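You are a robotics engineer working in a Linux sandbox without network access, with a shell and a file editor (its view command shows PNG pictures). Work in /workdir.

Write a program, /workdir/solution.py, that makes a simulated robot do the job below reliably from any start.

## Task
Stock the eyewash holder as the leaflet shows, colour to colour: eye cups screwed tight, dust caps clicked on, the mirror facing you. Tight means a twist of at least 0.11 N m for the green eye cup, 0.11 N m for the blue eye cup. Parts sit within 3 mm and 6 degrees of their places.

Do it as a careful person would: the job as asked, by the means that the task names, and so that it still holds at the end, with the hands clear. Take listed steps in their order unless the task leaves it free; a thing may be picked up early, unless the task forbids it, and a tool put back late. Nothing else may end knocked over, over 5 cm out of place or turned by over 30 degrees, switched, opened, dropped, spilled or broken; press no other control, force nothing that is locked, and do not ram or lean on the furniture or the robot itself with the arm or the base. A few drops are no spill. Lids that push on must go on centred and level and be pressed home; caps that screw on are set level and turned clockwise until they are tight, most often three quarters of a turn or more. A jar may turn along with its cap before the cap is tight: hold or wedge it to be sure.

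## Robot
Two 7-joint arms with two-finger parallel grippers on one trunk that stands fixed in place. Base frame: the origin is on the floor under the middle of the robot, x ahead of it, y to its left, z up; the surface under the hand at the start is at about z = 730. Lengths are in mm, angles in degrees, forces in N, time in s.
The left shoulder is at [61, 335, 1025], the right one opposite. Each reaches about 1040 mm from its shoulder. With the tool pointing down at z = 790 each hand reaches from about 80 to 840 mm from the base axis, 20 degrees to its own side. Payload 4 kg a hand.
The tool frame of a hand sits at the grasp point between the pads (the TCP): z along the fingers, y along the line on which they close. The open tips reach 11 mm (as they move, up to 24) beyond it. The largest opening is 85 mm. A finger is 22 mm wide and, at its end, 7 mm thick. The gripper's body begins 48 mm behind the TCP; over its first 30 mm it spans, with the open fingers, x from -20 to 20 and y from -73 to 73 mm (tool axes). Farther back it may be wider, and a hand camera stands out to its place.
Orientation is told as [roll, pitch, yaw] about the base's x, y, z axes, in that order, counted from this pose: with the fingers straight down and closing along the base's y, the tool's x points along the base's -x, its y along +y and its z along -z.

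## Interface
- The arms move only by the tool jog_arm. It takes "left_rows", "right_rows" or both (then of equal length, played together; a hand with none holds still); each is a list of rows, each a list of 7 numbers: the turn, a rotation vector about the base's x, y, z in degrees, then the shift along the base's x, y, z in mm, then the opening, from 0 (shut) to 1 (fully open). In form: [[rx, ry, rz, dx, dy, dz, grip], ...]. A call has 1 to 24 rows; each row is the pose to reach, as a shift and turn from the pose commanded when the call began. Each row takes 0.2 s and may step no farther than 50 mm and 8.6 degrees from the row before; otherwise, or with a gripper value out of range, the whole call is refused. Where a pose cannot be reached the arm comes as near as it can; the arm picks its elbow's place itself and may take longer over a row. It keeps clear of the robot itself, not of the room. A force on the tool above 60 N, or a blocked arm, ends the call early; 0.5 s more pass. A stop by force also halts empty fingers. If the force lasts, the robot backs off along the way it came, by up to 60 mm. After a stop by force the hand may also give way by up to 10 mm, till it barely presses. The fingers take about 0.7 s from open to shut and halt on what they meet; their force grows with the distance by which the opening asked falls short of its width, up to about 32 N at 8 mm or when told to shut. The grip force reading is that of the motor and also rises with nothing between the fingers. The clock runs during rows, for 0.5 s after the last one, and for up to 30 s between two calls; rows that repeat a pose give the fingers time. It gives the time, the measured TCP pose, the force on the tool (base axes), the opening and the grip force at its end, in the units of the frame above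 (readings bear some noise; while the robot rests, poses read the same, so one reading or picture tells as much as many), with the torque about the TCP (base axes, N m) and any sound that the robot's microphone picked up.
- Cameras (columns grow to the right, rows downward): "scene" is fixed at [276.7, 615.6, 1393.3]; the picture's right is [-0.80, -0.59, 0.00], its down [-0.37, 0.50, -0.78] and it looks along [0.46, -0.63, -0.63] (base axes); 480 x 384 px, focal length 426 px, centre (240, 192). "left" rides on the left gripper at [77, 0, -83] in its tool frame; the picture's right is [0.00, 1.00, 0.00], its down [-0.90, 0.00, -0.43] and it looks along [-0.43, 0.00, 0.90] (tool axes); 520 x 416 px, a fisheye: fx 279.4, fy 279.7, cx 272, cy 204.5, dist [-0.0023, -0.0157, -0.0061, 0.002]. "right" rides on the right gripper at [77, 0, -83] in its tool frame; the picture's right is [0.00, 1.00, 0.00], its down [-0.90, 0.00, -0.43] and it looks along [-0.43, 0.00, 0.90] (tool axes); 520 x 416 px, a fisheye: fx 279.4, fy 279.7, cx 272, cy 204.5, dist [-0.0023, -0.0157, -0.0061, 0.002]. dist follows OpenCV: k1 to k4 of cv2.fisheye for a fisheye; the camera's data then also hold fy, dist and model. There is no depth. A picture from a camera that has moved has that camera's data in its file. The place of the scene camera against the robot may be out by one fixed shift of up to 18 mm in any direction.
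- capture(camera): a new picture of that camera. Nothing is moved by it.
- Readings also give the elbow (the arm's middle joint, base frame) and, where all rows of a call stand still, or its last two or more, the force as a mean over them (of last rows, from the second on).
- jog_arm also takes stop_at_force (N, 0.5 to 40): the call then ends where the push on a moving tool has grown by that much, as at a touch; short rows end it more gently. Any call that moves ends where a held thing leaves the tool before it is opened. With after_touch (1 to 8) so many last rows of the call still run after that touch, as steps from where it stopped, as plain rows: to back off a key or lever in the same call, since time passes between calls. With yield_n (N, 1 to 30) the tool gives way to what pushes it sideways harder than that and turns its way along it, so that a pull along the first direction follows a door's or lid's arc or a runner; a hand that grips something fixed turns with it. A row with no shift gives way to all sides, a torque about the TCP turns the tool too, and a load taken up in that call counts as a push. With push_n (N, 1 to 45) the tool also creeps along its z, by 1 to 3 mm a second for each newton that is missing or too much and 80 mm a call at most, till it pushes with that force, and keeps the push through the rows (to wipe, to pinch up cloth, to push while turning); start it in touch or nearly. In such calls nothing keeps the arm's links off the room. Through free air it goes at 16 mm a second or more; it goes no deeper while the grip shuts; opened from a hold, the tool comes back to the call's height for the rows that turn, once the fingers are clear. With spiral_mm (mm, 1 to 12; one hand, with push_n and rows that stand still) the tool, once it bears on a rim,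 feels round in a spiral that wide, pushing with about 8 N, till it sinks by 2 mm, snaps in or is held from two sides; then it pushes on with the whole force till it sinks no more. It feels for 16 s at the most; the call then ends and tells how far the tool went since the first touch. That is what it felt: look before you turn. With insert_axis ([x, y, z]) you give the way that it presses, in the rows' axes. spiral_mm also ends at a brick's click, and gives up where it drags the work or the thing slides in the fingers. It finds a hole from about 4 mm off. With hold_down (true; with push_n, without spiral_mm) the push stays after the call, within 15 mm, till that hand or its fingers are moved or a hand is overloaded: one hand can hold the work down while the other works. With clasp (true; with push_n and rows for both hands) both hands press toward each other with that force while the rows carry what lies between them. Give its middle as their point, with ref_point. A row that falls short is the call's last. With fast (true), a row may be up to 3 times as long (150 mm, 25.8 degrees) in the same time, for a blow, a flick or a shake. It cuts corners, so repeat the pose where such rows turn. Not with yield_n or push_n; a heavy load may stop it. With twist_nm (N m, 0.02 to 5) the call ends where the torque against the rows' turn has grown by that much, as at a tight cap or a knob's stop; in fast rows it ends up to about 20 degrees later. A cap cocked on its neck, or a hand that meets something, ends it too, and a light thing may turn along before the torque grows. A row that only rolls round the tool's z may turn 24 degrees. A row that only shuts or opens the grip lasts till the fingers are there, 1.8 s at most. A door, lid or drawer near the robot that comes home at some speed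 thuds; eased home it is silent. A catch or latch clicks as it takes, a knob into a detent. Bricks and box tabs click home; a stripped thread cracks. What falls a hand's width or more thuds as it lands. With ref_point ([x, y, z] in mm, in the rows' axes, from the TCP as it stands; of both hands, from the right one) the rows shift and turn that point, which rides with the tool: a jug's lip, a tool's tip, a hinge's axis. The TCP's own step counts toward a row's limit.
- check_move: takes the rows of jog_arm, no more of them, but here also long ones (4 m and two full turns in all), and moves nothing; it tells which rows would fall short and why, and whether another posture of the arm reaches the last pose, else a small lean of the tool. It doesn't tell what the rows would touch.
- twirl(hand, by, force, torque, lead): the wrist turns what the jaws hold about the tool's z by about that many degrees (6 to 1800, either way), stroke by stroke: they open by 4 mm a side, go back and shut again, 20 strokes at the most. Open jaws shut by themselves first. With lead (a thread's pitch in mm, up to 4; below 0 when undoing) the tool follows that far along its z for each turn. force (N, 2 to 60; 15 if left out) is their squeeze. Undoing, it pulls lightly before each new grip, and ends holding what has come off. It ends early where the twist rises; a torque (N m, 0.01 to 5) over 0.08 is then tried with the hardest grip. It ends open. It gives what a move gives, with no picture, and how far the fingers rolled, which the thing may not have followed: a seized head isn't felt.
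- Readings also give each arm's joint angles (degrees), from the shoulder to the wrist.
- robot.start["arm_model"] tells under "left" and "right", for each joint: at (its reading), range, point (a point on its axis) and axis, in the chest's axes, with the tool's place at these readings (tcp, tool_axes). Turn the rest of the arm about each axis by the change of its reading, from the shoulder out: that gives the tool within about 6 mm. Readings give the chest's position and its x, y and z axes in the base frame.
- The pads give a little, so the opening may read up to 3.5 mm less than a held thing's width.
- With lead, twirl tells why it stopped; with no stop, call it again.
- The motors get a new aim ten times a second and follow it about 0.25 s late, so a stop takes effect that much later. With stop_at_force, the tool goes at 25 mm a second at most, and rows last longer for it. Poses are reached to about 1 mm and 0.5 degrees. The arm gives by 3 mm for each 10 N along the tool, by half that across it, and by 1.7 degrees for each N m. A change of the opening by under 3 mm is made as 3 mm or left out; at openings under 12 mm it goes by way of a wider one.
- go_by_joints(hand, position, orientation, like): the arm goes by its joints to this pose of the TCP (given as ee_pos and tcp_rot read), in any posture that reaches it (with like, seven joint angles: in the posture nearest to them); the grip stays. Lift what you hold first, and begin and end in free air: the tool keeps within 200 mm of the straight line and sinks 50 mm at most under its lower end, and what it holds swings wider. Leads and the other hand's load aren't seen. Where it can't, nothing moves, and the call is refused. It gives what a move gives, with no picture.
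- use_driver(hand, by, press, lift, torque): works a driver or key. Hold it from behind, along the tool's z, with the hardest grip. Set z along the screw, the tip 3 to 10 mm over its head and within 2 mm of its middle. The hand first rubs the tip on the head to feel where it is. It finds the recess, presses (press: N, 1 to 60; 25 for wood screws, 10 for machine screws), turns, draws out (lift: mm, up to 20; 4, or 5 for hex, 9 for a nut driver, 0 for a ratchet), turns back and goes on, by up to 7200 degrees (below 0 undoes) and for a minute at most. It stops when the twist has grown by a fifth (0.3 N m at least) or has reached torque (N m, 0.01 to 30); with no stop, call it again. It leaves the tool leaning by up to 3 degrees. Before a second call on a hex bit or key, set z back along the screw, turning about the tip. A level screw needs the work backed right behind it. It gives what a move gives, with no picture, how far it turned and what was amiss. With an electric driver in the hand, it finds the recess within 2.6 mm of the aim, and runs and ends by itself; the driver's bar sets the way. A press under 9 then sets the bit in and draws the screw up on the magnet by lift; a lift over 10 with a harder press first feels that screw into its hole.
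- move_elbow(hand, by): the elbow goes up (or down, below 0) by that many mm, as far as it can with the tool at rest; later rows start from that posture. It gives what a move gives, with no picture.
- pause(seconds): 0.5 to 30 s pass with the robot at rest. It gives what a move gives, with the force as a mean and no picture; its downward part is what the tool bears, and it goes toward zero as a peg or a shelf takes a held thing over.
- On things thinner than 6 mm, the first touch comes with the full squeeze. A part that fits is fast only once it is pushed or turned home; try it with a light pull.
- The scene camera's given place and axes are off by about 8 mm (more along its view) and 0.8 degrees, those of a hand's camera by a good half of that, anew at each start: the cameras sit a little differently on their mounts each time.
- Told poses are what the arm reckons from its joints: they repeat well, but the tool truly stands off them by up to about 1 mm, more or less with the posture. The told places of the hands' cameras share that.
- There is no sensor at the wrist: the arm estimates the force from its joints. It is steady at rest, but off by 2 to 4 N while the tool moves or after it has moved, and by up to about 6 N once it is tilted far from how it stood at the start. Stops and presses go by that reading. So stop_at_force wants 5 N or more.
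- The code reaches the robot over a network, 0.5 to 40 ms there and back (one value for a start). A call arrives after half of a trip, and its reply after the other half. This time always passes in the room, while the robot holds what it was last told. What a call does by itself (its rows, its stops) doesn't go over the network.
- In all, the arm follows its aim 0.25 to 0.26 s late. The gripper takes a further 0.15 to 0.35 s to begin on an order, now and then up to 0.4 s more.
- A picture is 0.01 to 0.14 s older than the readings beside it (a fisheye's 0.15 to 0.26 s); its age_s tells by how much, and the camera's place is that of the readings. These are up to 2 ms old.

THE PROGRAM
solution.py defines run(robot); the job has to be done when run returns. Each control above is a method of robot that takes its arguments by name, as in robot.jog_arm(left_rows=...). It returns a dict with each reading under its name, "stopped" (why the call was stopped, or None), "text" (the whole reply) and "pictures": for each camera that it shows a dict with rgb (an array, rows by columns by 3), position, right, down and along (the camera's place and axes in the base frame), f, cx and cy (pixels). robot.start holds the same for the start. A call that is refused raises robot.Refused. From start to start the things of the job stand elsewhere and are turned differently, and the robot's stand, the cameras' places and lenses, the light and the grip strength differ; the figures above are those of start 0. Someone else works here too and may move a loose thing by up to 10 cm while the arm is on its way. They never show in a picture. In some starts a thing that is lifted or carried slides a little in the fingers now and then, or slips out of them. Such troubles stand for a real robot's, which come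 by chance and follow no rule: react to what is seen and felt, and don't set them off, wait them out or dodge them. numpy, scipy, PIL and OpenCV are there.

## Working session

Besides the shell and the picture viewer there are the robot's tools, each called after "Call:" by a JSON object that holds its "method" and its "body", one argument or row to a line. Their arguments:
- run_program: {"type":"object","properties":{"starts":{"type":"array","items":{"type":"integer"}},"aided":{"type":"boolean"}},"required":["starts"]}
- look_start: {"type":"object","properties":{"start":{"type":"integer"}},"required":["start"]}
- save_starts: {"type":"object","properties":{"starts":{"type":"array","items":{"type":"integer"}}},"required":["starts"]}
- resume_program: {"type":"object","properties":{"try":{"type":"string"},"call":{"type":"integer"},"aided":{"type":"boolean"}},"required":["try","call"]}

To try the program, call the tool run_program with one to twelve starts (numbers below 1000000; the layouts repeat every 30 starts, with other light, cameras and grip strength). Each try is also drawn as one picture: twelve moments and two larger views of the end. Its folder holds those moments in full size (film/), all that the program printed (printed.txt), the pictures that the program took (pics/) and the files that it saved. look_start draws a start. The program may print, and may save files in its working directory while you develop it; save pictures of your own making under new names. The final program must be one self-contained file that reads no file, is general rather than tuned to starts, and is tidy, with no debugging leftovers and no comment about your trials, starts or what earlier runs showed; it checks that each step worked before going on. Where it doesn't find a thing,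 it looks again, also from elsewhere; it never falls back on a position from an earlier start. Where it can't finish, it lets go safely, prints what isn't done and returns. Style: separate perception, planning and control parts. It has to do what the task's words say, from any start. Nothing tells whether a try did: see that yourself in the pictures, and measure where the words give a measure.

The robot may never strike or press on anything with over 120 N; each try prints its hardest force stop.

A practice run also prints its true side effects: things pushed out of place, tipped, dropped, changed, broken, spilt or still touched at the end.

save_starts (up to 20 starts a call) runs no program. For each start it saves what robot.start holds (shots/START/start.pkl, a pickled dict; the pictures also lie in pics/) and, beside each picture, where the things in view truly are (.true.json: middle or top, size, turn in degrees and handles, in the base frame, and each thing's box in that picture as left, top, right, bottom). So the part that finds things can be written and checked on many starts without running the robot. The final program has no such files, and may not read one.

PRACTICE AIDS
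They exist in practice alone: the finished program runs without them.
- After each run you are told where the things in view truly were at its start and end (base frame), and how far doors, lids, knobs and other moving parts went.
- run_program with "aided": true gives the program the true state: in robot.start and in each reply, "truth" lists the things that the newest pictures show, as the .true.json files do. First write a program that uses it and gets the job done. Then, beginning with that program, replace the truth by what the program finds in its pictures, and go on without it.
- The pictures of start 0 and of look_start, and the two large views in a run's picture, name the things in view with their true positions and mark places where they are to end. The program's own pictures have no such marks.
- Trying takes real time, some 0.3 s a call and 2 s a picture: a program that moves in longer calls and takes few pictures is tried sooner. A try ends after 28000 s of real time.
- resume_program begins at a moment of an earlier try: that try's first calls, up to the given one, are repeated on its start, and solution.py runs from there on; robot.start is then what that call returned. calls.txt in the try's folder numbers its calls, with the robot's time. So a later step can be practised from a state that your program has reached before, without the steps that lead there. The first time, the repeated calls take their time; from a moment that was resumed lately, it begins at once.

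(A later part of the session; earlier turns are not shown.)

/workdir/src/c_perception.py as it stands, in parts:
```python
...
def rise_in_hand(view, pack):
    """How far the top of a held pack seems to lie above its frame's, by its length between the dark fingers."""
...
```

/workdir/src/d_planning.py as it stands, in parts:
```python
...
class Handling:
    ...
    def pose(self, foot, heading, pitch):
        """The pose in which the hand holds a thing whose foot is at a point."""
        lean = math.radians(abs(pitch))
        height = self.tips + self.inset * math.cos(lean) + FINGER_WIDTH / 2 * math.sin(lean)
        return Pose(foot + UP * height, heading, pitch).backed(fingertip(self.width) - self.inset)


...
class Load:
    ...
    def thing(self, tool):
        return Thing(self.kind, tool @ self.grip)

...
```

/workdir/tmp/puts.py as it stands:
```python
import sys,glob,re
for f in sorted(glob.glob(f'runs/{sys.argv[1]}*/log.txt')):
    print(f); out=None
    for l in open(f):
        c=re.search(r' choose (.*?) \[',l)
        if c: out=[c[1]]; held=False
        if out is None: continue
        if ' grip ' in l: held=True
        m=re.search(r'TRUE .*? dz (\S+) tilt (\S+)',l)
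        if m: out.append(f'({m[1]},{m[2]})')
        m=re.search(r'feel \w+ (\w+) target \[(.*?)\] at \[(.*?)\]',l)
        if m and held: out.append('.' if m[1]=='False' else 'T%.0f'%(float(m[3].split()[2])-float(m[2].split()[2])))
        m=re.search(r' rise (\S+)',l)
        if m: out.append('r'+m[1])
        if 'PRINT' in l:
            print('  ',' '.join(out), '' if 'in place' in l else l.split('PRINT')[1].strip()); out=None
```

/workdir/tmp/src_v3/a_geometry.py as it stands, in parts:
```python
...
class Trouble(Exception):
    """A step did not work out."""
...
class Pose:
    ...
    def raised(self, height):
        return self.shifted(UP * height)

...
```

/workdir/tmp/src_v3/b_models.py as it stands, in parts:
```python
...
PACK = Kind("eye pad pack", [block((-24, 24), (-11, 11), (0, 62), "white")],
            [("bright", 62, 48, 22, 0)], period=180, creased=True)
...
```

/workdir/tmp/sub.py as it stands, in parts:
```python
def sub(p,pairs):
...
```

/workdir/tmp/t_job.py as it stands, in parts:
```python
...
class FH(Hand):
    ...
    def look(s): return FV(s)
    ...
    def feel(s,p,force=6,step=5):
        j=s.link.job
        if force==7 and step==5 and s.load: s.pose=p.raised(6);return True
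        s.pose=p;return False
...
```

```bash
cd /workdir && wc -l src/* && cat src/f_job.py
```

```text
  174 src/a_geometry.py
  295 src/b_models.py
  518 src/c_perception.py
  370 src/d_planning.py
  190 src/e_control.py
  455 src/f_job.py
 2002 total


# ======================================================================================
# The job
# ======================================================================================

ATTEMPTS = 3
CUP_TORQUE = 0.2
CAP_FORCE = 51.0


class Job:
    """Stocks the holder step by step, and checks each step before the next."""

    def __init__(self, robot):
        self.link = Link(robot)
        self.hands = {name: Hand(self.link, name) for name in SIDE}
        self.scene = Scene()
        self.slots = leaflet()
        self.aims = {slot: itertools.cycle(AIMS) for slot in self.slots}

    def run(self):
        """Do the job and return the names of what could not be done."""
        try:
            self.work()
        except Exception as error:  # whatever it was, the hands have to be cleared
            print(f"Cannot go on: {error}.")
        self.clear_hands()
        return [slot.name for slot in self.missing()]

    def work(self):
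        self.get_ready()
        self.persist("turning the holder", self.turn_holder)
        for _ in range(2):
            for slot in self.missing():
                if slot.base is None or slot.base in self.scene.stocked:
                    self.persist(slot.name, self.stock, slot)
            self.inspect()
            if not self.missing():
                return
            self.survey()

    def missing(self):
        return [slot for slot in self.slots if slot not in self.scene.stocked]

    def persist(self, name, step, *arguments):
        """Try a step; after trouble, clear the hands, look at everything anew and try again."""
        for _ in range(ATTEMPTS):
            try:
                step(*arguments)
                return
            except Trouble as trouble:
                print(f"{name}: {trouble}.")
                self.clear_hands()
                self.survey()

    # ---- Getting about

    def other(self, hand):
        return self.hands["right" if hand.name == "left" else "left"]

    def go(self, hand, pose, opening=None):
        """Bring a hand to a pose by a clear way."""
        things = self.scene.things()
        things.append(Thing(gripper(int(self.other(hand).width)), self.other(hand).frame))
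        width = hand.width if hand.load else max(hand.width, opening or 0)
        hand.move(*route(hand.name, hand.pose, pose, min(width, FULL_OPENING), things, hand.load), opening=opening)

    def park(self, hand):
        """Bring a hand home, in the working posture."""
        if sum(hand.pose.gap(home(hand.name))) > 1:
            self.go(hand, home(hand.name))
        if hand.flipped:
            hand.take_posture(home(hand.name))

    def use(self, name):
        """An empty hand to work with, once the other one is out of the way."""
        hand = self.hands[name]
        if hand.load:
            raise Trouble(f"the {name} hand still holds the {hand.load.kind.name}")
        self.park(self.other(hand))
        if hand.flipped:
            self.park(hand)
        return hand

    def clear_hands(self):
        for hand in sorted(self.hands.values(), key=lambda hand: hand.load is not None):
            self.let_go(hand)

    def let_go(self, hand):
        """Put down what a hand may hold and bring it home; if it is stuck, go home by the joints first."""
        for _ in range(ATTEMPTS):
            try:
                if hand.pose.position[2] < TABLE + 220:
                    hand.come_free()
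                if hand.load:
                    self.set_down(hand)
                self.park(hand)
                return
            except Trouble as trouble:
                print(f"Clearing the {hand.name} hand: {trouble}.")
            with suppress(Trouble):
                hand.move(drawn_in(hand.name, hand.pose.raised(max(0.0, 1020 - hand.pose.position[2]))))
            with suppress(Trouble):
                hand.take_posture(home(hand.name))

    def set_down(self, hand):
        """Stand the part in a hand on a bare part of the table; the mirror needs its stand."""
        scene, load = self.scene, hand.load
        if load.kind is MIRROR:
            self.return_to_stand(hand)
        else:
            pose = free_spot(hand.name, load, hand.pose, scene.trays, scene.things())
            self.go(hand, pose.raised(30))
            hand.feel(pose.raised(-25))
        frame = load.thing(hand.frame).frame
        scene.loose.append(Thing(load.kind, Frame.upright(*frame.origin[:2], scene.floor_at(frame.origin), frame.yaw)))
        self.release(hand, load.kind)

    def return_to_stand(self, hand):
        source = hand.load.source
        for aim in STAND_AIMS:
            pose = source.shifted(about_z(source.heading) @ aim)
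            self.go(hand, pose.raised(MIRROR.stand + 12))
            hand.bring(np.zeros(3), pose.position)
            hand.feel(hand.pose.raised(-MIRROR.stand - 18))
            if hand.frame.origin[2] < source.position[2] + 0.6 * MIRROR.stand:
                return
        raise Trouble("the mirror does not go back into its stand")

    # ---- Finding things

    def look_from(self, name, poses):
        hand, views = self.use(name), []
        for pose in poses:
            self.go(hand, pose, FULL_OPENING)
            views.append(hand.look())
        return views

    def get_ready(self):
        """Take up the working posture, get to know the cameras, and find everything."""
        for hand in self.hands.values():
            hand.take_posture(home(hand.name))
        self.survey([view for name in SIDE for view in self.calibrate_camera(name)])

    def calibrate_camera(self, name):
        """Calibrate a hand's camera on views of the table, and give these views."""
        camera, views = self.hands[name].camera, []
        for poses in (survey_poses(name), further_poses(name)):
            views += self.look_from(name, poses)
            camera.grey = grey_from_table(views)
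            camera.mount, score = calibrate(views)
            if score > 0.65:
                for view in views:
                    view.set_mount(camera.mount)
                return views
        raise Trouble(f"the {name} camera could not be calibrated")

    def look_further(self, find, views, what):
        """Add views from other places until a search succeeds."""
        for name in SIDE:
            views = views + self.look_from(name, further_poses(name))
            if find(views):
                return
        raise Trouble(f"{what} could not be found")

    def survey(self, views=None):
        """Find the holder, the trays and the parts that are still loose."""
        views = views or [view for name in SIDE for view in self.look_from(name, survey_poses(name))]
        if not self.scene.find_holder(views):
            self.look_further(self.scene.find_holder, views, "the holder")
        if not self.scene.trays and not self.scene.find_trays(views):
            self.look_further(self.scene.find_trays, views, "the trays")
        wanted = Counter(slot.kind for slot in self.missing())
        if not self.scene.find_parts(views, wanted):
            with suppress(Trouble):
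                self.look_further(lambda more: self.scene.find_parts(more, wanted), views, "some parts")

    def view_holder(self, name):
        """A view into the holder from the front."""
        view, = self.look_from(name, [viewing_pose(name, self.scene.holder)])
        if not self.scene.follow(view, self.scene.holder):
            raise Trouble("the holder is not where it was")
        return view

    # ---- The steps

    def turn_holder(self):
        """Set the holder between the trays with its front toward the robot."""
        scene, handling = self.scene, HANDLING[HOLDER]
        for _ in range(ATTEMPTS + 1):
            plan = plan_holder_move(scene.holder, scene.trays, scene.loose)
            if plan is None:
                return
            hand, way = self.use(plan[0]), plan[1]
            self.go(hand, drawn_in(hand.name, way[0].raised(60)), handling.opening)
            planned = scene.holder.frame
            if not scene.follow(hand.look(), scene.holder):
                raise Trouble("the holder is not where it was")
            change = scene.holder.frame @ planned.inverse()
            if np.linalg.norm(change.out(way[0].position) - way[0].position) > 4 or abs(change.yaw) > 3:
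                continue
            hand.move(way[0].raised(36))
            if hand.feel(way[0]):
                hand.move(hand.pose.raised(40))
                raise Trouble("the fingers met something on the way to the back plate")
            self.close_on(hand, handling)
            grip = hand.frame.inverse() @ scene.holder.frame
            try:
                hand.move(*(pose.raised(handling.lift + 6) for pose in way), step=15)
            finally:
                hand.feel(hand.pose.raised(-handling.lift - 9), force=12)
                carried = hand.frame @ grip
                scene.put_holder(Frame.upright(*carried.origin[:2], TABLE, carried.yaw))
                hand.grip(handling.release)
                hand.move(hand.pose.raised(40))
            self.view_holder(hand.name)
        raise Trouble("the holder does not come to face the robot")

    def stock(self, slot):
        """Fill one slot."""
        if slot in self.scene.stocked:
            return
        hand = self.take(slot)
        heard = len(self.link.sounds)
        self.put(hand, slot)
        if slot.kind in CUPS.values():
            self.screw_on(hand, slot)
        elif slot.kind in CAPS.values():
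            self.click_on(hand, slot, heard)
        else:
            if slot.kind in PODS.values():
                self.line_up(hand)
            self.leave(hand, slot)
        self.confirm(hand, slot)
        print(f"The {slot.name} is in place.")

    def seat(self, slot):
        """Where a slot's part has to go, by what was last seen of what it sits in or on."""
        if slot.base is None:
            return self.scene.holder.frame @ slot.seat
        return self.scene.stocked[slot.base].frame @ slot.base.seat.inverse() @ slot.seat

    def rim(self, slot):
        """Where a slot's part is as it begins to enter its seat."""
        thread = THREAD_LENGTH if slot.kind in CUPS.values() else 0.0
        return self.seat(slot).shifted(UP * (HANDLING[slot.kind].depth + thread))

    def take(self, slot):
        """Pick up a part for a slot, and give the hand that holds it."""
        scene, handling = self.scene, HANDLING[slot.kind]
        parts = [part for part in scene.loose if part.kind is slot.kind]
        if not parts:
            raise Trouble("none is to be seen")
        for _ in range(ATTEMPTS + 1):
            part, transfer = choose_part(parts, slot, self.seat(slot), scene.things())
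            hand = self.use(transfer.hand)
            if self.reach_for(hand, part, transfer):
                break
        else:
            raise Trouble("the fingers do not get around it")
        tool = hand.frame
        self.close_on(hand, handling)
        hand.load = Load.taken(part, hand.pose, tool, transfer.put)
        scene.loose.remove(part)
        if part.kind is PACK:
            view = hand.look()
            hand.load = replace(hand.load, rise=rise_in_hand(view, hand.load.thing(view.tool)))
        hand.move(hand.pose.raised(handling.lift), step=10)
        return hand

    def reach_for(self, hand, part, transfer):
        """Bring the open fingers around a part.  If it has been moved meanwhile, stay above and tell so."""
        scene, handling, planned = self.scene, HANDLING[part.kind], replace(part)
        grasp, entry = transfer.grasp(part), part.kind.height - handling.tips + 6
        self.go(hand, drawn_in(hand.name, grasp.raised(max(45, LOOKING_HEIGHT - grasp.position[2]))), handling.opening)
        if not scene.follow_around(hand.look(), part):
            raise Trouble("it is not where it was")
        if part.apart(planned) > 8:
            return False
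        self.go(hand, transfer.grasp(part).raised(entry))
        blocked = hand.feel(transfer.grasp(part))
        seen = measure(hand.look(), part, scene.things(part, *scene.trays), span=3)
        if blocked or seen.score < FAINT:
            hand.move(hand.pose.raised(entry + 10))
            return False
        part.frame = seen.frame
        hand.bring(np.zeros(3), transfer.grasp(part).position)
        return True

    def close_on(self, hand, handling):
        width = hand.grip(handling.squeeze)
        if not handling.holds(width):
            hand.grip(handling.opening)
            hand.move(hand.pose.raised(45))
            raise Trouble(f"the fingers closed on {width:.0f} mm instead of {handling.width:.0f}")

    def check_hold(self, hand, limit, view=None):
        """A pack is held so lightly that it tilts as it slides; beyond a limit it has to be taken anew."""
        if hand.load.kind is PACK:
            view = view or hand.look()
            if abs(rise_in_hand(view, hand.load.thing(view.tool)) - hand.load.rise) > limit:
                raise Trouble("it has moved in the fingers")

    def look_while_holding(self, hand, slot):
        """Make sure that the part is still held, and measure anew where its seat is."""
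        scene, view = self.scene, hand.look()
        if not HANDLING[slot.kind].holds(hand.width):
            hand.load = None
            raise Trouble("it slipped out of the fingers")
        self.check_hold(hand, 2.5, view)
        hiding = [hand.load.thing(view.tool)]
        seen = scene.follow(view, scene.holder, hiding)
        if slot.base is not None:
            seen = scene.follow(view, scene.stocked[slot.base], hiding)
        return seen

    def put(self, hand, slot):
        """Bring the part in the hand into its seat."""
        handling, hover = HANDLING[slot.kind], 12 if slot.base is None else 25

        def over_rim(height):
            return hand.load.pose_in(hand.name, self.rim(slot)).raised(height)

        def gap_to_rim():
            return hand.load.thing(hand.frame).frame.origin[2] - self.rim(slot).origin[2]

        def take_aim(aim):
            hand.bring(hand.load.grip.origin, self.rim(slot).origin + about_z(hand.pose.heading) @ aim)

        self.go(hand, drawn_in(hand.name, over_rim(max(hover + 30, TABLE + 120 - self.rim(slot).origin[2]))))
        seen = self.look_while_holding(hand, slot)
        self.go(hand, over_rim(handling.slack))
        if handling.slack > hover:
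            take_aim(AIMS[0])
            if hand.feel(hand.pose.raised(hover - handling.slack), force=8, step=2):  # it has slid down in the fingers
                hand.load = hand.load.slid(gap_to_rim())
                hand.move(hand.pose.raised(hover), step=10)
        for aim in itertools.islice(self.aims[slot], len(AIMS)):
            if not (self.look_while_holding(hand, slot) or seen):
                raise Trouble("its place is not to be seen")
            hand.move(over_rim(8), step=10)
            take_aim(aim)
            self.lower(hand, slot)
            if gap_to_rim() < max(4 - handling.depth, -6):
                return
            hand.move(hand.pose.raised(hover - gap_to_rim()), step=10)
        raise Trouble("it does not go in")

    def lower(self, hand, slot):
        """Lower a part until it bears.  The holder's rims are passed slowly, lest they turn it in the fingers."""
        end = hand.pose.raised(-HANDLING[slot.kind].depth - 14)
        if slot.base is not None or not hand.feel(hand.pose.raised(-13), force=7, step=1):
            self.check_hold(hand, 2.5)
            hand.feel(end, force=7)
            self.check_hold(hand, 9)

    def line_up(self, hand):
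        """Turn a pod in its socket until its tab lies along the row, if there is room for that."""
        view, load = hand.look(), hand.load
        pod = load.thing(view.tool)
        turn = tab_turn(view, pod)
        turned = replace(hand.pose, heading=hand.pose.heading - turn)
        turned = turned.shifted((hand.pose.axes - turned.axes) @ load.grip.origin)
        way = [hand.pose, turned, turned.raised(60)]
        if abs(turn) > 3 and passable(hand.name, way, HANDLING[load.kind].release, self.scene.things(), None, 1.5):
            hand.move(turned, step=10)

    def release(self, hand, kind):
        hand.load = None
        hand.grip(HANDLING[kind].release)
        hand.move(hand.pose.raised(kind.height - HANDLING[kind].tips + 25), step=15)

    def leave(self, hand, slot):
        """Let go of a part that is in its seat."""
        self.scene.stocked[slot] = Thing(slot.kind, self.seat(slot))
        self.release(hand, slot.kind)

    def screw_on(self, hand, slot):
        """Tighten the cup that rests on its bottle, while the other hand holds the bottle."""
        helper = self.other(hand)
        swing, near, hold = steadying_poses(helper.name, self.scene.stocked[slot.base])
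        self.go(helper, swing, 70)
        self.go(helper, near)
        try:
            helper.move(hold, step=15)
            helper.grip(0)
            self.tighten(hand, slot)
        finally:
            helper.grip(70)
            helper.move(near, step=15)
            helper.move(swing)
        self.park(helper)

    def tighten(self, hand, slot):
        """A cup that stops early, turns on and on or comes off at a light pull is taken off again."""
        load, hand.load, heading = hand.load, None, hand.pose.heading
        rolled, tight = hand.screw(1.6 * THREAD_TURN, CUP_TORQUE)
        if tight and rolled > 0.8 * THREAD_TURN and hand.tug():
            self.leave(hand, slot)
        else:
            hand.screw(-rolled - 90, 2 * CUP_TORQUE)
            hand.grip(0)
            if hand.feel(hand.pose.raised(25)):
                raise Trouble("it neither screws tight nor comes off")
            hand.load = load
        hand.move(replace(hand.pose, heading=heading))
        if hand.load:
            raise Trouble("it does not screw tight")

    def click_on(self, hand, slot, heard):
        """Press the cap home with the shut fingertips.  A cap that does not click is taken off again."""
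        def clicked():
            return any("snap" in sound or "click" in sound for sound in self.link.sounds[heard:])

        holding, load = hand.pose, hand.load
        self.release(hand, slot.kind)
        above = hand.pose.at(self.seat(slot).out(UP * (slot.kind.height + fingertip(0) + 8)))
        hand.move(above.raised(6), opening=0)
        hand.grip(0)
        hand.feel(above.raised(-14))
        hand.press(CAP_FORCE, clicked)
        hand.move(above.raised(20))
        if not clicked():
            hand.grip(HANDLING[slot.kind].opening)
            hand.feel(holding)
            self.close_on(hand, HANDLING[slot.kind])
            hand.load = load
            hand.move(holding.raised(25), step=10)
            raise Trouble("it does not click")
        self.scene.stocked[slot] = Thing(slot.kind, self.seat(slot))

    def confirm(self, hand, slot):
        """See that the part is in its seat, if need be from a second place."""
        scene, view, thing = self.scene, hand.look(), self.scene.stocked[slot]
        scene.follow(view, scene.holder)
        if not (scene.follow(view, thing) or scene.follow(self.view_holder(hand.name), thing)):
            del scene.stocked[slot]
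            raise Trouble("it is not to be seen in its place")
        if slot.base is None and thing.apart(Thing(slot.kind, self.seat(slot))) > 4:
            scene.loose.append(scene.stocked.pop(slot))
            raise Trouble("it sits askew")

    def inspect(self):
        """Look the holder over with both cameras, and strike off what is no longer in it."""
        views = [self.view_holder(name) for name in SIDE]
        for slot, thing in list(self.scene.stocked.items()):
            if all(self.scene.misses(view, thing) for view in views):
                print(f"The {slot.name} is gone.")
                del self.scene.stocked[slot]


def run(robot):
    missing = Job(robot).run()
    print("Not done: " + ", ".join(missing) if missing else "The holder is stocked.")
```

```bash
cd /workdir && cat src/e_control.py && cat tmp/hook_miss.py && cat tmp/build.sh
```

```text
# ======================================================================================
# Control
# ======================================================================================

ROWS_PER_CALL = 24


class Link:
    """The robot together with its newest readings and what it has heard."""

    def __init__(self, robot):
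        self.robot = robot
        self.readings = robot.start
        self.sounds = []

    def call(self, tool, **arguments):
        try:
            self.readings = getattr(self.robot, tool)(**arguments)
        except self.robot.Refused as refusal:
            raise Trouble(f"{tool} was refused: {refusal}") from refusal
        if self.readings.get("heard"):
            self.sounds.append(str(self.readings["heard"]))
        return self.readings


class Hand:
    """One arm with its gripper and camera."""

    def __init__(self, link, name):
        self.link, self.name, self.side = link, name, SIDE[name]
        self.opening = min(FULL_OPENING, self.width)
        self.pose = Pose(self.frame.origin, spin=-180.0 * self.side)
        self.aim = self.frame
        self.camera = Camera()
        self.load = None

    def reading(self, key):
        return self.link.readings[f"{self.name}_{key}"]

    @property
    def width(self):
        return float(self.reading("grip_width"))

    @property
    def flipped(self):
        """Whether the wrist has gone through its stretched pose, so that it bends the wrong way."""
        return self.reading("joint angles")[5] < 0

    @property
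    def frame(self):
        turn = Rotation.from_euler("xyz", self.reading("tcp_rot"), degrees=True).as_matrix()
        return Frame(vec(*self.reading("ee_pos")), turn @ FINGERS_DOWN)

    def look(self):
        self.link.call("pause", seconds=0.5)
        picture = self.link.robot.capture(camera=self.name)["pictures"][self.name]
        return View(picture, self.frame, self.width, self.camera)

    def grip(self, opening):
        self.opening = opening
        self._jog([self.aim])
        return self.width

    def move(self, *poses, step=45.0, opening=None):
        """Go through the poses in straight lines, slowing down at each."""
        if opening is not None:
            self.opening = opening
        stops = (self.pose,) + poses
        rows = [pose for a, b in zip(stops, stops[1:]) for pose in _eased(a, b, step)]
        for first in range(0, len(rows), ROWS_PER_CALL - 4):
            batch = rows[first:first + ROWS_PER_CALL - 4]
            stopped = self._jog([pose.frame for pose in batch])
            self.pose = batch[-1]
            if stopped:
                self._take_stock()
                raise Trouble(f"the {self.name} arm was stopped: {stopped}")
        self._arrive(poses[-1])

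    def feel(self, pose, force=6.0, step=5.0):
        """Go slowly to a pose; tell whether something was touched on the way."""
        count = int(np.clip(math.ceil(self.pose.gap(pose)[0] / step), 1, ROWS_PER_CALL))
        rows = [self.pose.toward(pose, (i + 1) / count).frame for i in range(count)]
        touched = bool(self._jog(rows, stop_at_force=force))
        self.pose = pose
        if touched:
            self._take_stock()
        return touched

    def bring(self, point, target):
        """Correct the hand sideways until a point of its tool frame is over a target."""
        for _ in range(4):
            miss = (target - self.frame.out(point)) * [1, 1, 0]
            if np.linalg.norm(miss) < 0.3:
                return
            self.pose = self.pose.shifted(miss)
            self._jog([self.pose.frame] * 2)

    def press(self, force, enough):
        """Push down step by step until `enough` says so or the force is reached; then let up."""
        start = self.pose
        for _ in range(30):
            if enough() or self.reading("force")[2] > force:
                break
            self.pose = self.pose.raised(-3)
            if self._jog([self.pose.frame] * 2):
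                self._take_stock()
                break
        self.move(start.raised(3), step=10)

    def screw(self, angle, torque):
        """Turn what is held along its thread; tell how far the fingers rolled and whether it got tight."""
        rolled, stopped, wrist = 0.0, None, self.reading("joint angles")[6]
        for _ in range(4):
            if stopped or rolled > abs(angle) - 30:
                break
            reply = self.link.call("twirl", hand=self.name, by=math.copysign(abs(angle) - rolled, angle), force=20,
                                   torque=torque, lead=math.copysign(THREAD_PITCH, angle))
            rolled, stopped = rolled + abs(reply["fingers rolled"]), reply["stopped"]
        turned = (wrist - self.reading("joint angles")[6]) * self.side
        self.pose = replace(self.pose, heading=self.pose.heading + turned)
        self._take_stock()
        self.opening = self.width
        return rolled, "torque" in (stopped or "")

    def tug(self):
        """Pull lightly at what is between the fingers; tell whether it holds fast."""
        self.grip(0)
        start = self.pose
        fast = self.feel(start.raised(12))
        self.feel(start)
        return fast

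    def come_free(self):
        """Rise with care.  Whatever holds the hand back is let go."""
        if not self.load and self.width > 2 and self.reading("grip_force") > 3:
            self.grip(min(FULL_OPENING, self.width + 9))
        if self.feel(self.pose.raised(45), force=12) and self.load:
            self.load = None
            self.come_free()

    def take_posture(self, pose):
        """Go to a pose by the joints, into the posture with the elbow up and out."""
        angles = Rotation.from_matrix(pose.axes @ FINGERS_DOWN).as_euler("xyz", degrees=True)
        self.link.call("go_by_joints", hand=self.name, position=pose.position.tolist(),
                       orientation=angles.tolist(), like=arm_joints(self.name, pose).tolist())
        self.pose, self.aim = pose, self.frame

    def _jog(self, frames, **options):
        grip = float(np.clip(self.opening / FULL_OPENING, 0, 1))
        rows = [[*turn_vector(f.axes @ self.aim.axes.T).tolist(), *(f.origin - self.aim.origin).tolist(), grip]
                for f in frames]
        reply = self.link.call("jog_arm", **{f"{self.name}_rows": rows}, **options)
        self.aim = frames[-1]
        if reply["stopped"] and "left the tool" in reply["stopped"]:
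            self.load = None
            self._take_stock()
            raise Trouble("it slipped out of the fingers")
        return reply["stopped"]

    def _take_stock(self):
        """Go on from where the hand really is."""
        self.aim = self.frame
        twist = (self.aim.axes @ self.pose.axes.T)
        heading = self.pose.heading + math.degrees(math.atan2(twist[1, 0], twist[0, 0]))
        self.pose = replace(self.pose, position=self.aim.origin, heading=heading)

    def _is_at(self, pose, distance, angle):
        here = self.frame
        return (np.linalg.norm(here.origin - pose.position) < distance
                and np.linalg.norm(turn_vector(here.axes @ pose.axes.T)) < angle)

    def _arrive(self, pose):
        """Take out a small error that is left at the end of a move; a large one is trouble."""
        for tolerance in ((1.6, 0.5), (4, 2)):
            if not self._is_at(pose, *tolerance) and self._is_at(pose, 12, 4):
                self.aim = self.frame
                self._jog([pose.frame] * 2)
        if not self._is_at(pose, 4, 2):
            self._take_stock()
            raise Trouble(f"the {self.name} arm fell short")


def _eased(start, end, step):
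    """Poses one row apart from start to end, with a half step at either end."""
    distance, angle = start.gap(end)
    count = math.ceil(max(distance / step, angle / (8.0 * min(1.0, step / 30)), 1e-6))
    shares = [(i + 0.5) / count for i in range(count)] + [1.0]
    return [start.toward(end, share) for share in shares]

_put = Job.put; _done = set()
def _put2(self, hand, slot):
    if slot not in _done:
        _done.add(slot)
        if slot.name == 'eye pad pack 1': self.aims[slot] = itertools.chain([vec(-2.5, 0, 0), vec(-3.5, 0, 0), vec(-2, 0, 0)], self.aims[slot])
        if slot.name == 'eye pad pack 2': self.aims[slot] = itertools.chain([vec(2, 0, 0), vec(-3, 0, 0), vec(0, 2.5, 0)], self.aims[slot])
    _put(self, hand, slot)
Job.put = _put2
#!/bin/bash
# usage: build.sh [ONLY expr]
cd /workdir; cat src/[a-z]_*.py > solution.py
if [ "$1" != final ]; then echo "ONLY = ${1:-None}" >> solution.py; cat tmp/hooks.py >> solution.py; fi
python -m py_compile solution.py && wc -l solution.py
```

```bash
cd /workdir && sed -n 1,200p src/d_planning.py
```

```text
# ======================================================================================
# Planning
# ======================================================================================

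@dataclass(frozen=True)
class Handling:
    """How a kind of thing is held and put in.

    The fingers close on `width`, reach down to `tips` above its foot, and have its middle line `inset`
    behind their ends.  `bearings` are the hand's headings against the thing's length (None: any).
    `lift` frees it from where it stands, and `depth` is how far it goes into its seat.
    `slack` is how far it may slide down in the fingers without getting lost.
    `squeeze` is the opening that is asked for while holding it: a carton only bears a light grip.
    """
    width: float
    tips: float
    inset: float
    opening: int
    release: int
    pitches: tuple
    bearings: tuple = None
    lift: float = 20.0
    depth: float = 0.0
    slack: float = 25.0
    squeeze: float = 0.0

    def holds(self, width):
        """Whether fingers that stand so far apart have the thing between them."""
        return max(self.width - 4.5, self.squeeze + 1.3) < width < self.width + 2.5

    def pose(self, foot, heading, pitch):
        """The pose in which the hand holds a thing whose foot is at a point."""
        lean = math.radians(abs(pitch))
        height = self.tips + self.inset * math.cos(lean) + FINGER_WIDTH / 2 * math.sin(lean)
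        return Pose(foot + UP * height, heading, pitch).backed(fingertip(self.width) - self.inset)


ALONG = (0, 180)
HANDLING = {
    HOLDER: Handling(8, 81, 15, 34, 34, (0, 15, -15, 25, -25), ALONG, lift=8),
    # Behind the seated mirror a finger has hardly any room: it ends at the back plate and opens only a little.
    MIRROR: Handling(6, 84, 17, 26, 9, (0, 12, -12, 24, -24), ALONG, lift=32, depth=RAIL_RIM - HOLDER_FLOOR, slack=34),
    PACK: Handling(48, 36, 14, 64, 58, (35, 42, 28, 50, 20), (90,), depth=POCKET_RIM - HOLDER_FLOOR, squeeze=44.5),
    **{kind: Handling(52, 61, 19, 74, 66, (30, 40, 20, 50), depth=WELL_RIM - HOLDER_FLOOR, slack=36)
       for kind in BOTTLES.values()},
    **{kind: Handling(35.6, 17, 0, 54, 48, (0,)) for kind in CUPS.values()},
    **{kind: Handling(42, 3, 0, 56, 54, (0,), depth=7) for kind in CAPS.values()},
    **{kind: Handling(18, 45, 12, 30, 26, (25, 18, 32, 10, 40), (90, 75, 105, 60, 120, 45, 135),
                      depth=SOCKET_RIM - HOLDER_FLOOR) for kind in PODS.values()}}

NECK_TOP, CAP_OVER_CUP = 122.0, 32.5
THREAD_TURN, THREAD_PITCH, THREAD_LENGTH = 720.0, 3.0, 6.0
LOOKING_HEIGHT = TABLE + 160

# Where to aim in turn, along and across the hand's heading: the middle, then a ring around it.
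# The arm sags forward a little as it comes down.
AIMS = [vec(-0.5, 0, 0) + offset for offset in (
    np.zeros(3), *(about_z(angle) @ vec(1.3, 0, 0) for angle in (180, 0, 300, 60, 240, 120)))]

# The mirror leans in its stand, so the stand's gap lies to one side or the other of where it is gripped.
STAND_AIMS = [vec(0, side * offset, 0) for side in (1, -1) for offset in (3.0, 2.3, 3.7, 1.5, 0.5)]


@dataclass(frozen=True, eq=False)
class Slot:
    """Where a part belongs: its seat in the holder's frame, and the slot that it sits on, if any."""
    name: str
    kind: Kind
    seat: Frame
    base: "Slot" = None


def leaflet():
    """The slots in the order in which the leaflet fills them."""
    def slot(kind, x, y, z=HOLDER_FLOOR, base=None, number=""):
        return Slot(f"{kind.name} {number}".strip(), kind, Frame.upright(x, y, z), base)
    cup_foot = HOLDER_FLOOR + NECK_TOP - THREAD_LENGTH
    bottles = [slot(BOTTLES[colour], *at) for colour, at in WELLS.items()]
    cups = [slot(CUPS[colour], *at, cup_foot, base) for (colour, at), base in zip(WELLS.items(), bottles)]
    caps = [slot(CAPS[colour], *at, cup_foot + CAP_OVER_CUP, base) for (colour, at), base in zip(WELLS.items(), cups)]
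    pods = [slot(PODS[colour], *at, number=i + 1) for colour, row in SOCKETS.items() for i, at in enumerate(row)]
    packs = [slot(PACK, *at, number=i + 1) for i, at in enumerate(POCKETS)]
    return [*bottles, *cups, *caps, slot(MIRROR, *RAILS), *pods, *packs]


def home(hand):
    return Pose(vec(520, 330 * SIDE[hand], 1050), 0, 15)


def survey_poses(hand):
    """Poses from which a hand's camera sees its half of the table."""
    side = SIDE[hand]
    return [Pose(vec(580, 50 * side, 1040), 0, 20), Pose(vec(690, 270 * side, 1020), 0, 32), home(hand)]


def further_poses(hand):
    side = SIDE[hand]
    return [Pose(vec(470, 200 * side, 1000), 0, 10), Pose(vec(740, 100 * side, 1000), 0, 40),
            Pose(vec(720, 430 * side, 1000), 0, 35), Pose(vec(600, 380 * side, 980), 0, 15)]


def within_range(hand, heading):
    """The same heading, counted so that the wrist can turn there."""
    middle = -30 * SIDE[hand]
    return middle + wrap(heading - middle)


def strain(hand, pose):
    """0 for an easy pose, up to 1 at a joint's limit, and infinite beyond."""
    joints = arm_joints(hand, pose)
    if joints is None or abs(pose.heading + 30 * SIDE[hand]) > 150:
        return math.inf
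    wrist = min(joints[5] - 8, 170 - abs(joints[4]), 170 - abs(joints[6]))
    if joints[5] < 40 or abs(joints[4]) > 150:  # the arm gets there through the stretched wrist
        wrist = max(wrist, 7)
    margin = min(joints[3] - 8, 2 * (142 - joints[3]), 114 - joints[5], wrist)
    return math.inf if margin < 0 else max(0.0, 1 - margin / 20)


def drawn_in(hand, pose):
    """The pose, moved toward or away from the shoulder as far as it takes to be reached with ease."""
    outward = unit((pose.position - shoulder(hand)) * [1, 1, 0])
    options = [pose.shifted(outward * shift) for shift in (0, -15, 15, -30, 30, -50, 50, -80, 80, -120)]
    return next((option for option in options if strain(hand, option) < 0.7), pose)


@dataclass(frozen=True, eq=False)
class Load:
    """A thing in the hand: its place in the tool frame, the hand's bearing to it, and where it was taken.

    For a pack, `rise` is how high it seemed to sit between the fingers as they closed.
    """
    kind: Kind
    grip: Frame
    bearing: float
    source: Pose
    rise: float = None

    @staticmethod
    def taken(part, pose, tool, bearing):
        """An upright part as it sits between the fingers once they have closed on it."""
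        up = UP @ tool.axes
        axes = Pose(tool.origin, bearing, math.degrees(math.atan2(up[0], -up[2]))).axes.T
        return Load(part.kind, Frame(tool.into(part.frame.origin) * [1, 0, 1], axes), bearing, pose.at(tool.origin))

    def slid(self, drop):
        return replace(self, grip=self.grip @ Frame.upright(0, 0, -drop), source=self.source.raised(drop))

    def thing(self, tool):
        return Thing(self.kind, tool @ self.grip)

    def pose_for(self, foot, heading):
        """The pose of the hand that stands the thing upright with its foot at a point."""
        up = self.grip.axes[:, 2]
        pose = Pose(foot, heading, math.degrees(math.atan2(up[0], -up[2])))
        return pose.shifted(-pose.axes @ self.grip.origin)

    def pose_in(self, hand, seat):
        return self.pose_for(seat.origin, within_range(hand, seat.yaw + self.bearing))


@lru_cache(maxsize=None)
def hand_points(opening):
    near, far = gripper(opening).skin(4.0)[0], gripper(opening).skin(10.0)[0]
    return np.vstack([near[near[:, 2] > -60], far[far[:, 2] <= -60]])


def clearance(pose, opening, things, load=None, limit=15.0):
    """The gap between the hand with its load and the things, up to a limit."""
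    points = hand_points(int(round(opening)))
    if load:
        points = np.vstack([points, load.grip.out(load.kind.skin(5.0)[0])])
    points = pose.frame.out(points)
    limit = min(limit, points[:, 2].min() - TABLE + 6)
    for thing in things:
        low = points[points[:, 2] < thing.top + limit]
        if len(low):
            limit = thing.kind.distance(thing.frame.into(low), limit)
    return limit


def passable(hand, poses, opening, things, load, margin):
    """Whether the straight lines between some poses stay within reach and keep a margin."""
    for start, end in zip(poses, poses[1:]):
        distance, angle = start.gap(end)
        shares = np.linspace(0, 1, 2 + int(distance / 14 + angle / 8))[1:]
        steps = [start.toward(end, share) for share in shares]
        if any(strain(hand, step) > 1 for step in steps[:-1]) or any(
                clearance(step, opening, things, load, margin) < margin for step in steps):
            return False
    return True


def route(hand, start, end, opening, things, load=None):
    """Poses that lead from start to end over the things, if possible with room for a load to slide down."""
    room = [min(8, clearance(pose, opening, things, load) - 2) for pose in (start, end)]
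    allowances = [(load, 18), (load, 8)]
    if load and np.linalg.norm((end.position - start.position)[:2]) > 20:
```

```bash
cd /workdir && grep -n "def rise_in_hand" -A32 src/c_perception.py; grep -n "PACK" src/b_models.py; cat tmp/hooks.py; python tmp/puts.py 047; ls -d */ ; ls tries | tail -8
```

```text
360:def rise_in_hand(view, pack):
361-    """How far the top of a held pack seems to lie above its frame's, by its length between the dark fingers."""
362-    half, step, length = pack.kind.high[0], 0.25, 0.0
363-    strip = level_grid((0, half + 8), (-3, 3.1), step, pack.kind.height)
364-    for side in (-1, 1):
365-        fall = -np.diff(sample(view.shades[2], view.project(pack.frame.out(strip * [side, 1, 1]))).mean(1))
366-        places = step * (np.arange(len(fall)) + 0.5)
367-        edge = np.abs(places - places[fall.argmax()]) < 1.1
368-        length += np.average(places[edge], weights=np.maximum(fall[edge], 1e-6) ** 2)
369-    return (view.eye[2] - pack.top) * (1 - 2 * half / length)
370-
371-
372-def detect(view, kind, area, floor_at, others=(), count=4):
373-    """Things of a kind that seem to stand in an area, the likeliest first."""
374-    found = []
375-    for thing in sightings(view, kind, area, floor_at(None), count, others):
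376-        rise = floor_at(thing.frame.origin) - thing.frame.origin[2]
377-        sight = thing.frame.origin + UP * kind.key[0][1] - view.eye
378-        found.append(measure(view, Thing(kind, thing.frame.shifted(sight * rise / sight[2])), others))
379-    return sorted(found, key=lambda thing: -thing.merit)
380-
381-
382-def cross_check(views, thing, others):
383-    """Score a thing by all the views that should show it."""
384-    seen = [measure(view, thing, others, span=0) for view in views if np.linalg.norm(thing.middle - view.eye) < 520]
385-    weights = np.array([float(ramp(s.in_sight, 0.3, 0.8)) for s in seen])
386-    scores = np.array([s.score * (s.apart(thing) < 6) for s in seen])
387-    return Thing(thing.kind, thing.frame, math.sqrt(thing.merit * (weights @ scores) / (weights.sum() + 0.5)))
388-
389-
390-def has_its_band(views, thing, others):
391-    """Bottles differ only in their bands: whether no other bottle suits the pictures better."""
392-    if thing.kind not in BOTTLES.values():
193:PACK = Kind("eye pad pack", [block((-24, 24), (-11, 11), (0, 62), "white")],


# ---- development hooks
import pickle as _pk, time as _time, traceback as _tb
np.set_printoptions(suppress=True, precision=1, linewidth=200)
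cv2.setNumThreads(1)
_LOG = dict(views=[], n=0, job=None, lines=[])
def _say(*a):
    j = _LOG['job']
    _LOG['lines'].append(f"[{_LOG['n']} t={j.link.readings.get('time', 0):.0f} v{len(_LOG['views']) - 1}] " + ' '.join(str(x) for x in a))
def _wrap(owner, name, after):
    f = getattr(owner, name) if not isinstance(owner, dict) else owner[name]
    def g(*a, **k):
        r = f(*a, **k); after(r, *a, **k); return r
    if isinstance(owner, dict): owner[name] = g
    else: setattr(owner, name, g)
def _plain(t): return (t.kind.name, t.frame.origin, t.frame.axes)
def _called(r, link, tool, **k):
    _LOG['n'] += 1
    for h in _LOG['job'].hands.values() if hasattr(_LOG['job'], 'hands') else ():
        if f'{h.name}_rows' in k or k.get('hand') == h.name:
            _LOG.setdefault('joints', []).append(f"{_LOG['n']} {tool[:3]} {h.name} {h.frame.origin.round()} {vec(*h.reading('tcp_rot')).round()} J {vec(*h.reading('joint angles')).round()} E {vec(*h.reading('elbow')).round()}")
    if r.get('heard') or (r.get('stopped') and 'stop_at_force' not in k): _say('CALL', tool, r.get('stopped'), r.get('heard'))
    elif r.get('stopped') and 'as much as was asked' not in r['stopped']: _say('CALL', tool, r.get('stopped'))
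def _looked(v, hand):
    _LOG['n'] += 1; sc = _LOG['job'].scene; _LOG['last'] = v
    _LOG['views'].append(dict({k: x for k, x in v.lens.items() if k != 'rgb'}, hand=hand.name, tool=(v.tool.origin, v.tool.axes), width=hand.width, mount=hand.camera.mount, grey=hand.camera.grey,
        things=[_plain(t) for t in sc.things()], load=hand.load and _plain(hand.load.thing(v.tool)), truth=_LOG.get('truth')))
    if hand.load and _LOG.get('truth'):
        th = hand.load.thing(v.tool); t = min(_LOG['truth'], key=lambda t: np.linalg.norm(vec(*t['centre']) - th.middle))
        d = (vec(*t['centre']) - th.middle); _say('  TRUE', t['name'], 'off(tool)', d @ v.tool.axes, 'dz %.1f' % d[2], 'tilt', t['tilt'], 'w', hand.width)
_wrap(Link, 'call', _called); _wrap(Hand, 'look', _looked)
_follow = Scene.follow
def _f(self, view, thing, hiding=()):
    b = thing.frame; m = measure(view, thing, [*self.things(thing, *self.trays), *hiding]); r = _follow(self, view, thing, hiding)
    _say('  follow', thing.kind.name, r, 'score %.2f sight %.2f' % (m.score, m.in_sight), thing.frame.origin, 'd', (thing.frame.origin - b.origin)[:2], 'yaw %.1f' % thing.frame.yaw); return r
Scene.follow = _f
_wrap(globals(), 'tab_turn', lambda r, *a: abs(r) > 2 and _say('  spin', r))
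_wrap(Job, 'look_while_holding', lambda r, *a: _say('  inhand', r))
_wrap(globals(), 'calibrate', lambda r, views: _say('calibrate', len(views), r[0], 'score %.2f' % r[1]))
_wrap(globals(), 'choose_part', lambda r, *a: _say('choose', r[0].kind.name, r[0].frame.origin, r[1]))
_wrap(Job, 'survey', lambda r, j, *a: _say('survey', [(t.kind.name, t.frame.origin[:2].round().tolist(), round(t.frame.yaw), round(t.score, 2)) for t in j.scene.things()]))
_wrap(Hand, 'feel', lambda r, h, p, force=6, step=5: _say('  feel', h.name, r, 'target', p.position, 'at', h.frame.origin, 'F', h.reading('force')))
_wrap(Hand, 'grip', lambda r, h, o: _say('  grip', h.name, o, '->', r))
_wrap(Hand, 'bring', lambda r, h, pt, t: _say('  bring miss', (t - h.frame.out(pt))[:2], 'cmd-meas', h.pose.position - h.frame.origin))
_wrap(Hand, 'screw', lambda r, h, *a: _say('  screw', r, h.frame.origin))
_wrap(Hand, 'press', lambda r, h, *a: _say('  press done', h.frame.origin))
_print = print
def print(*a):
    _say('PRINT', *a)
    if 'in place' not in str(a[0]):
        _print(*a); _LOG['troubles'] = _LOG.get('troubles', 0) + 1
        if _LOG['troubles'] > 6: raise RuntimeError('too many troubles')
_init = Job.__init__
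class _Robot:
    def __init__(self, r): self._r = r
    def __getattr__(self, k): return getattr(self._r, k)
    def capture(self, **k):
        r = self._r.capture(**k); _LOG['truth'] = r.get('truth'); return r
def _confirm(self, hand, slot):
    _c(self, hand, slot); v = _LOG['last']; t = self.scene.stocked[slot]; m = measure(v, t, self.scene.things(t, *self.scene.trays), span=3)
    _say('  confirm score %.2f sight %.2f' % (m.score, m.in_sight), (m.frame.origin - self.seat(slot).origin)[:2])
_wrap(Scene, 'misses', lambda r, sc, v, t: (lambda m: _say('  inspect', t.kind.name, 'score %.2f sight %.2f' % (m.score, m.in_sight), r))(measure(v, t, sc.things(t, *sc.trays), span=3)))
_wrap(Hand, 'take_posture', lambda r, h, p: _say('  posture', h.name))
def _i(self, robot): robot = _Robot(robot); _LOG['job'] = self; _init(self, robot); self.slots = [s for i, s in enumerate(self.slots) if ONLY is None or i in ONLY]
Job.__init__ = _i
_run = run
def run(robot):
    t0 = _time.process_time()
    try: _run(robot)
    except Exception: _say(_tb.format_exc()); _print(_tb.format_exc()[-200:])
    _print('time', _LOG['job'].link.readings.get('time'), 'cpu %.0f' % (_time.process_time() - t0))
    open('joints.txt', 'w').write('\n'.join(_LOG.get('joints', [])))
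    open('log.txt', 'w').write('\n'.join(_LOG['lines'])); _pk.dump(_LOG['views'], open('views.pkl', 'wb'))
_wrap(globals(), 'rise_in_hand', lambda r, *a: _say('  rise %.1f' % r))
runs/047_start650/log.txt
   eye pad pack (-0.1,0) r-4.1 (0.3,0) r-4.3 . (-0.1,0) r-4.7 . (-0.0,0) r-5.0 T6 (0.1,0) r-4.4 
   eye pad pack (-0.1,0) r-5.5 (-0.7,0) r-5.7 . (-0.7,0) r-5.7 T7 (-0.0,0) r-5.4 T6 (-0.3,1) r-5.2 . (-0.4,1) r-5.7 T6 (-0.5,1) r-5.2 
runs/047_start664/log.txt
   eye pad pack (-0.1,0) r-4.6 (-0.0,0) r-4.3 . (0.2,0) r-4.5 . (0.2,0) r-4.5 T6 (-0.1,0) r-4.2 
   eye pad pack (-0.2,0) r-3.7 (-0.6,0) r-4.1 . (0.1,0) r-4.3 T6 (0.0,0) r-4.0 . (0.1,1) r-4.2 T6 (0.3,0) r-3.8 
runs/047_start918/log.txt
   eye pad pack (-0.1,0) r-4.3 (-0.2,0) r-4.1 . (0.0,0) r-3.9 . (-0.6,1) r-4.1 T5 (0.8,0) r-2.9 
   eye pad pack (-0.1,0) r-3.4 (-0.6,0) r-4.2 . (-0.4,0) r-4.2 T5 (0.7,1) r-3.0 . (1.3,4) r-1.8 T20 (10.7,13) r8.4 eye pad pack 2: it has moved in the fingers.
   eye pad pack eye pad pack 2: the fingers closed on 45 mm instead of 48.
   eye pad pack eye pad pack 2: the fingers closed on 45 mm instead of 48.
   eye pad pack eye pad pack 2: the fingers closed on 45 mm instead of 48.
   eye pad pack eye pad pack 2: the fingers closed on 45 mm instead of 48.
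   eye pad pack eye pad pack 2: the fingers closed on 45 mm instead of 48.
runs/047_start921/log.txt
   eye pad pack (-0.1,0) r-2.7 (0.1,0) r-2.9 . (0.1,0) r-2.7 . (0.2,0) r-2.8 T6 (0.4,0) r-2.5 
   eye pad pack (0.3,0) r-3.6 (0.6,0) r-3.3 . (0.2,0) r-3.4 T6 (-0.2,0) r-3.2 T6 (0.3,0) r-3.4 T5 (0.7,1) r-3.3 . (0.9,1) r-3.0 T6 (0.3,1) r-3.0 
__pycache__/
pics/
runs/
shots/
src/
start0/
tmp/ls: cannot access 'tries': No such file or directory
```

```bash
cd /workdir && grep -n "_RIM\b" src/b_models.py | head -4; cat tmp/sub.py; sed -n 20,34p tmp/t_job.py
python - <<'E'
import sys; sys.path.insert(0,'tmp')
from sub import sub
sub('f_job.py',[
("""            hand.feel(pose.raised(-25))
""","""            hand.feel(pose.raised(-self.pushed_up(hand) if load.kind is PACK else -25))
"""),
(("    def check_hold(self, hand, limit, view=None):","    def look_while_holding"),
'''    def pushed_up(self, hand, view=None):
        """How far a pack has slid up in the fingers.  It is held so lightly that this may not be felt."""
        view = view or hand.look()
        return float(np.clip(rise_in_hand(view, hand.load.thing(view.tool)) - hand.load.rise, -25, 25))

    def check_hold(self, hand, limit, view=None):
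        """A pack tilts as it slides; beyond a limit it has to be taken anew."""
        if hand.load.kind is PACK and abs(self.pushed_up(hand, view)) > limit:
            raise Trouble("it has moved in the fingers")

'''),
("hand.pose.raised(-13), force=7, step=1","hand.pose.raised(-16), force=7, step=1"),
])
E
grep -n "def pushed_up" -A16 src/f_job.py
```

```text
209:SOCKET_RIM, WELL_RIM, POCKET_RIM, RAIL_RIM = 29.4, 46.1, 31.0, 70.0
217:                       drum((27.4, SOCKET_RIM), 13.27, colour, at, bore=9.45)]
220:                   drum((43, WELL_RIM), 31.1, colour, at, bore=27)]
222:        solids.append(block((x - 27.9, x + 27.9), (y - 15, y + 15), (7.5, POCKET_RIM), "green", wall=3))
def sub(p,pairs):
    p='/workdir/src/'+p if '/' not in p else p
    s=open(p).read()
    for a,b in pairs:
        if isinstance(a,tuple):
            i=s.index(a[0]);j=s.index(a[1],i) if a[1] else len(s);s=s[:i]+b+s[j:]
        else:
            assert s.count(a)==1,(p,a,s.count(a));s=s.replace(a,b)
    open(p,'w').write(s)
    def press(s,f,e): s.link.sounds.append('click')
    def screw(s,a,t): s.pose=s.pose.raised(-6);return 720,True
    def tug(s): return True
    def take_posture(s,p): s.pose=p
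class FL:
    def __init__(s,r): s.sounds=[]
dev.Link,dev.Hand=FL,FH
dev.measure=lambda v,t,o=(),span=0:t
dev.tab_turn=lambda *a:0.0
Scene.follow=Scene.follow_around=lambda *a:True
Scene.misses=lambda *a:False
Job.survey=Job.get_ready=lambda *a:None
def close_on(self,hand,h): hand.w=h.width-.5
Job.close_on=close_on
OUT=[];dev.print=lambda x:OUT.append(x) if 'in place' not in x else None
298:    def pushed_up(self, hand, view=None):
299-        """How far a pack has slid up in the fingers.  It is held so lightly that this may not be felt."""
300-        view = view or hand.look()
301-        return float(np.clip(rise_in_hand(view, hand.load.thing(view.tool)) - hand.load.rise, -25, 25))
302-
303-    def check_hold(self, hand, limit, view=None):
304-        """A pack tilts as it slides; beyond a limit it has to be taken anew."""
305-        if hand.load.kind is PACK and abs(self.pushed_up(hand, view)) > limit:
306-            raise Trouble("it has moved in the fingers")
307-
308-    def look_while_holding(self, hand, slot):
309-        """Make sure that the part is still held, and measure anew where its seat is."""
310-        scene, view = self.scene, hand.look()
311-        if not HANDLING[slot.kind].holds(hand.width):
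312-            hand.load = None
313-            raise Trouble("it slipped out of the fingers")
314-        self.check_hold(hand, 2.5, view)
```

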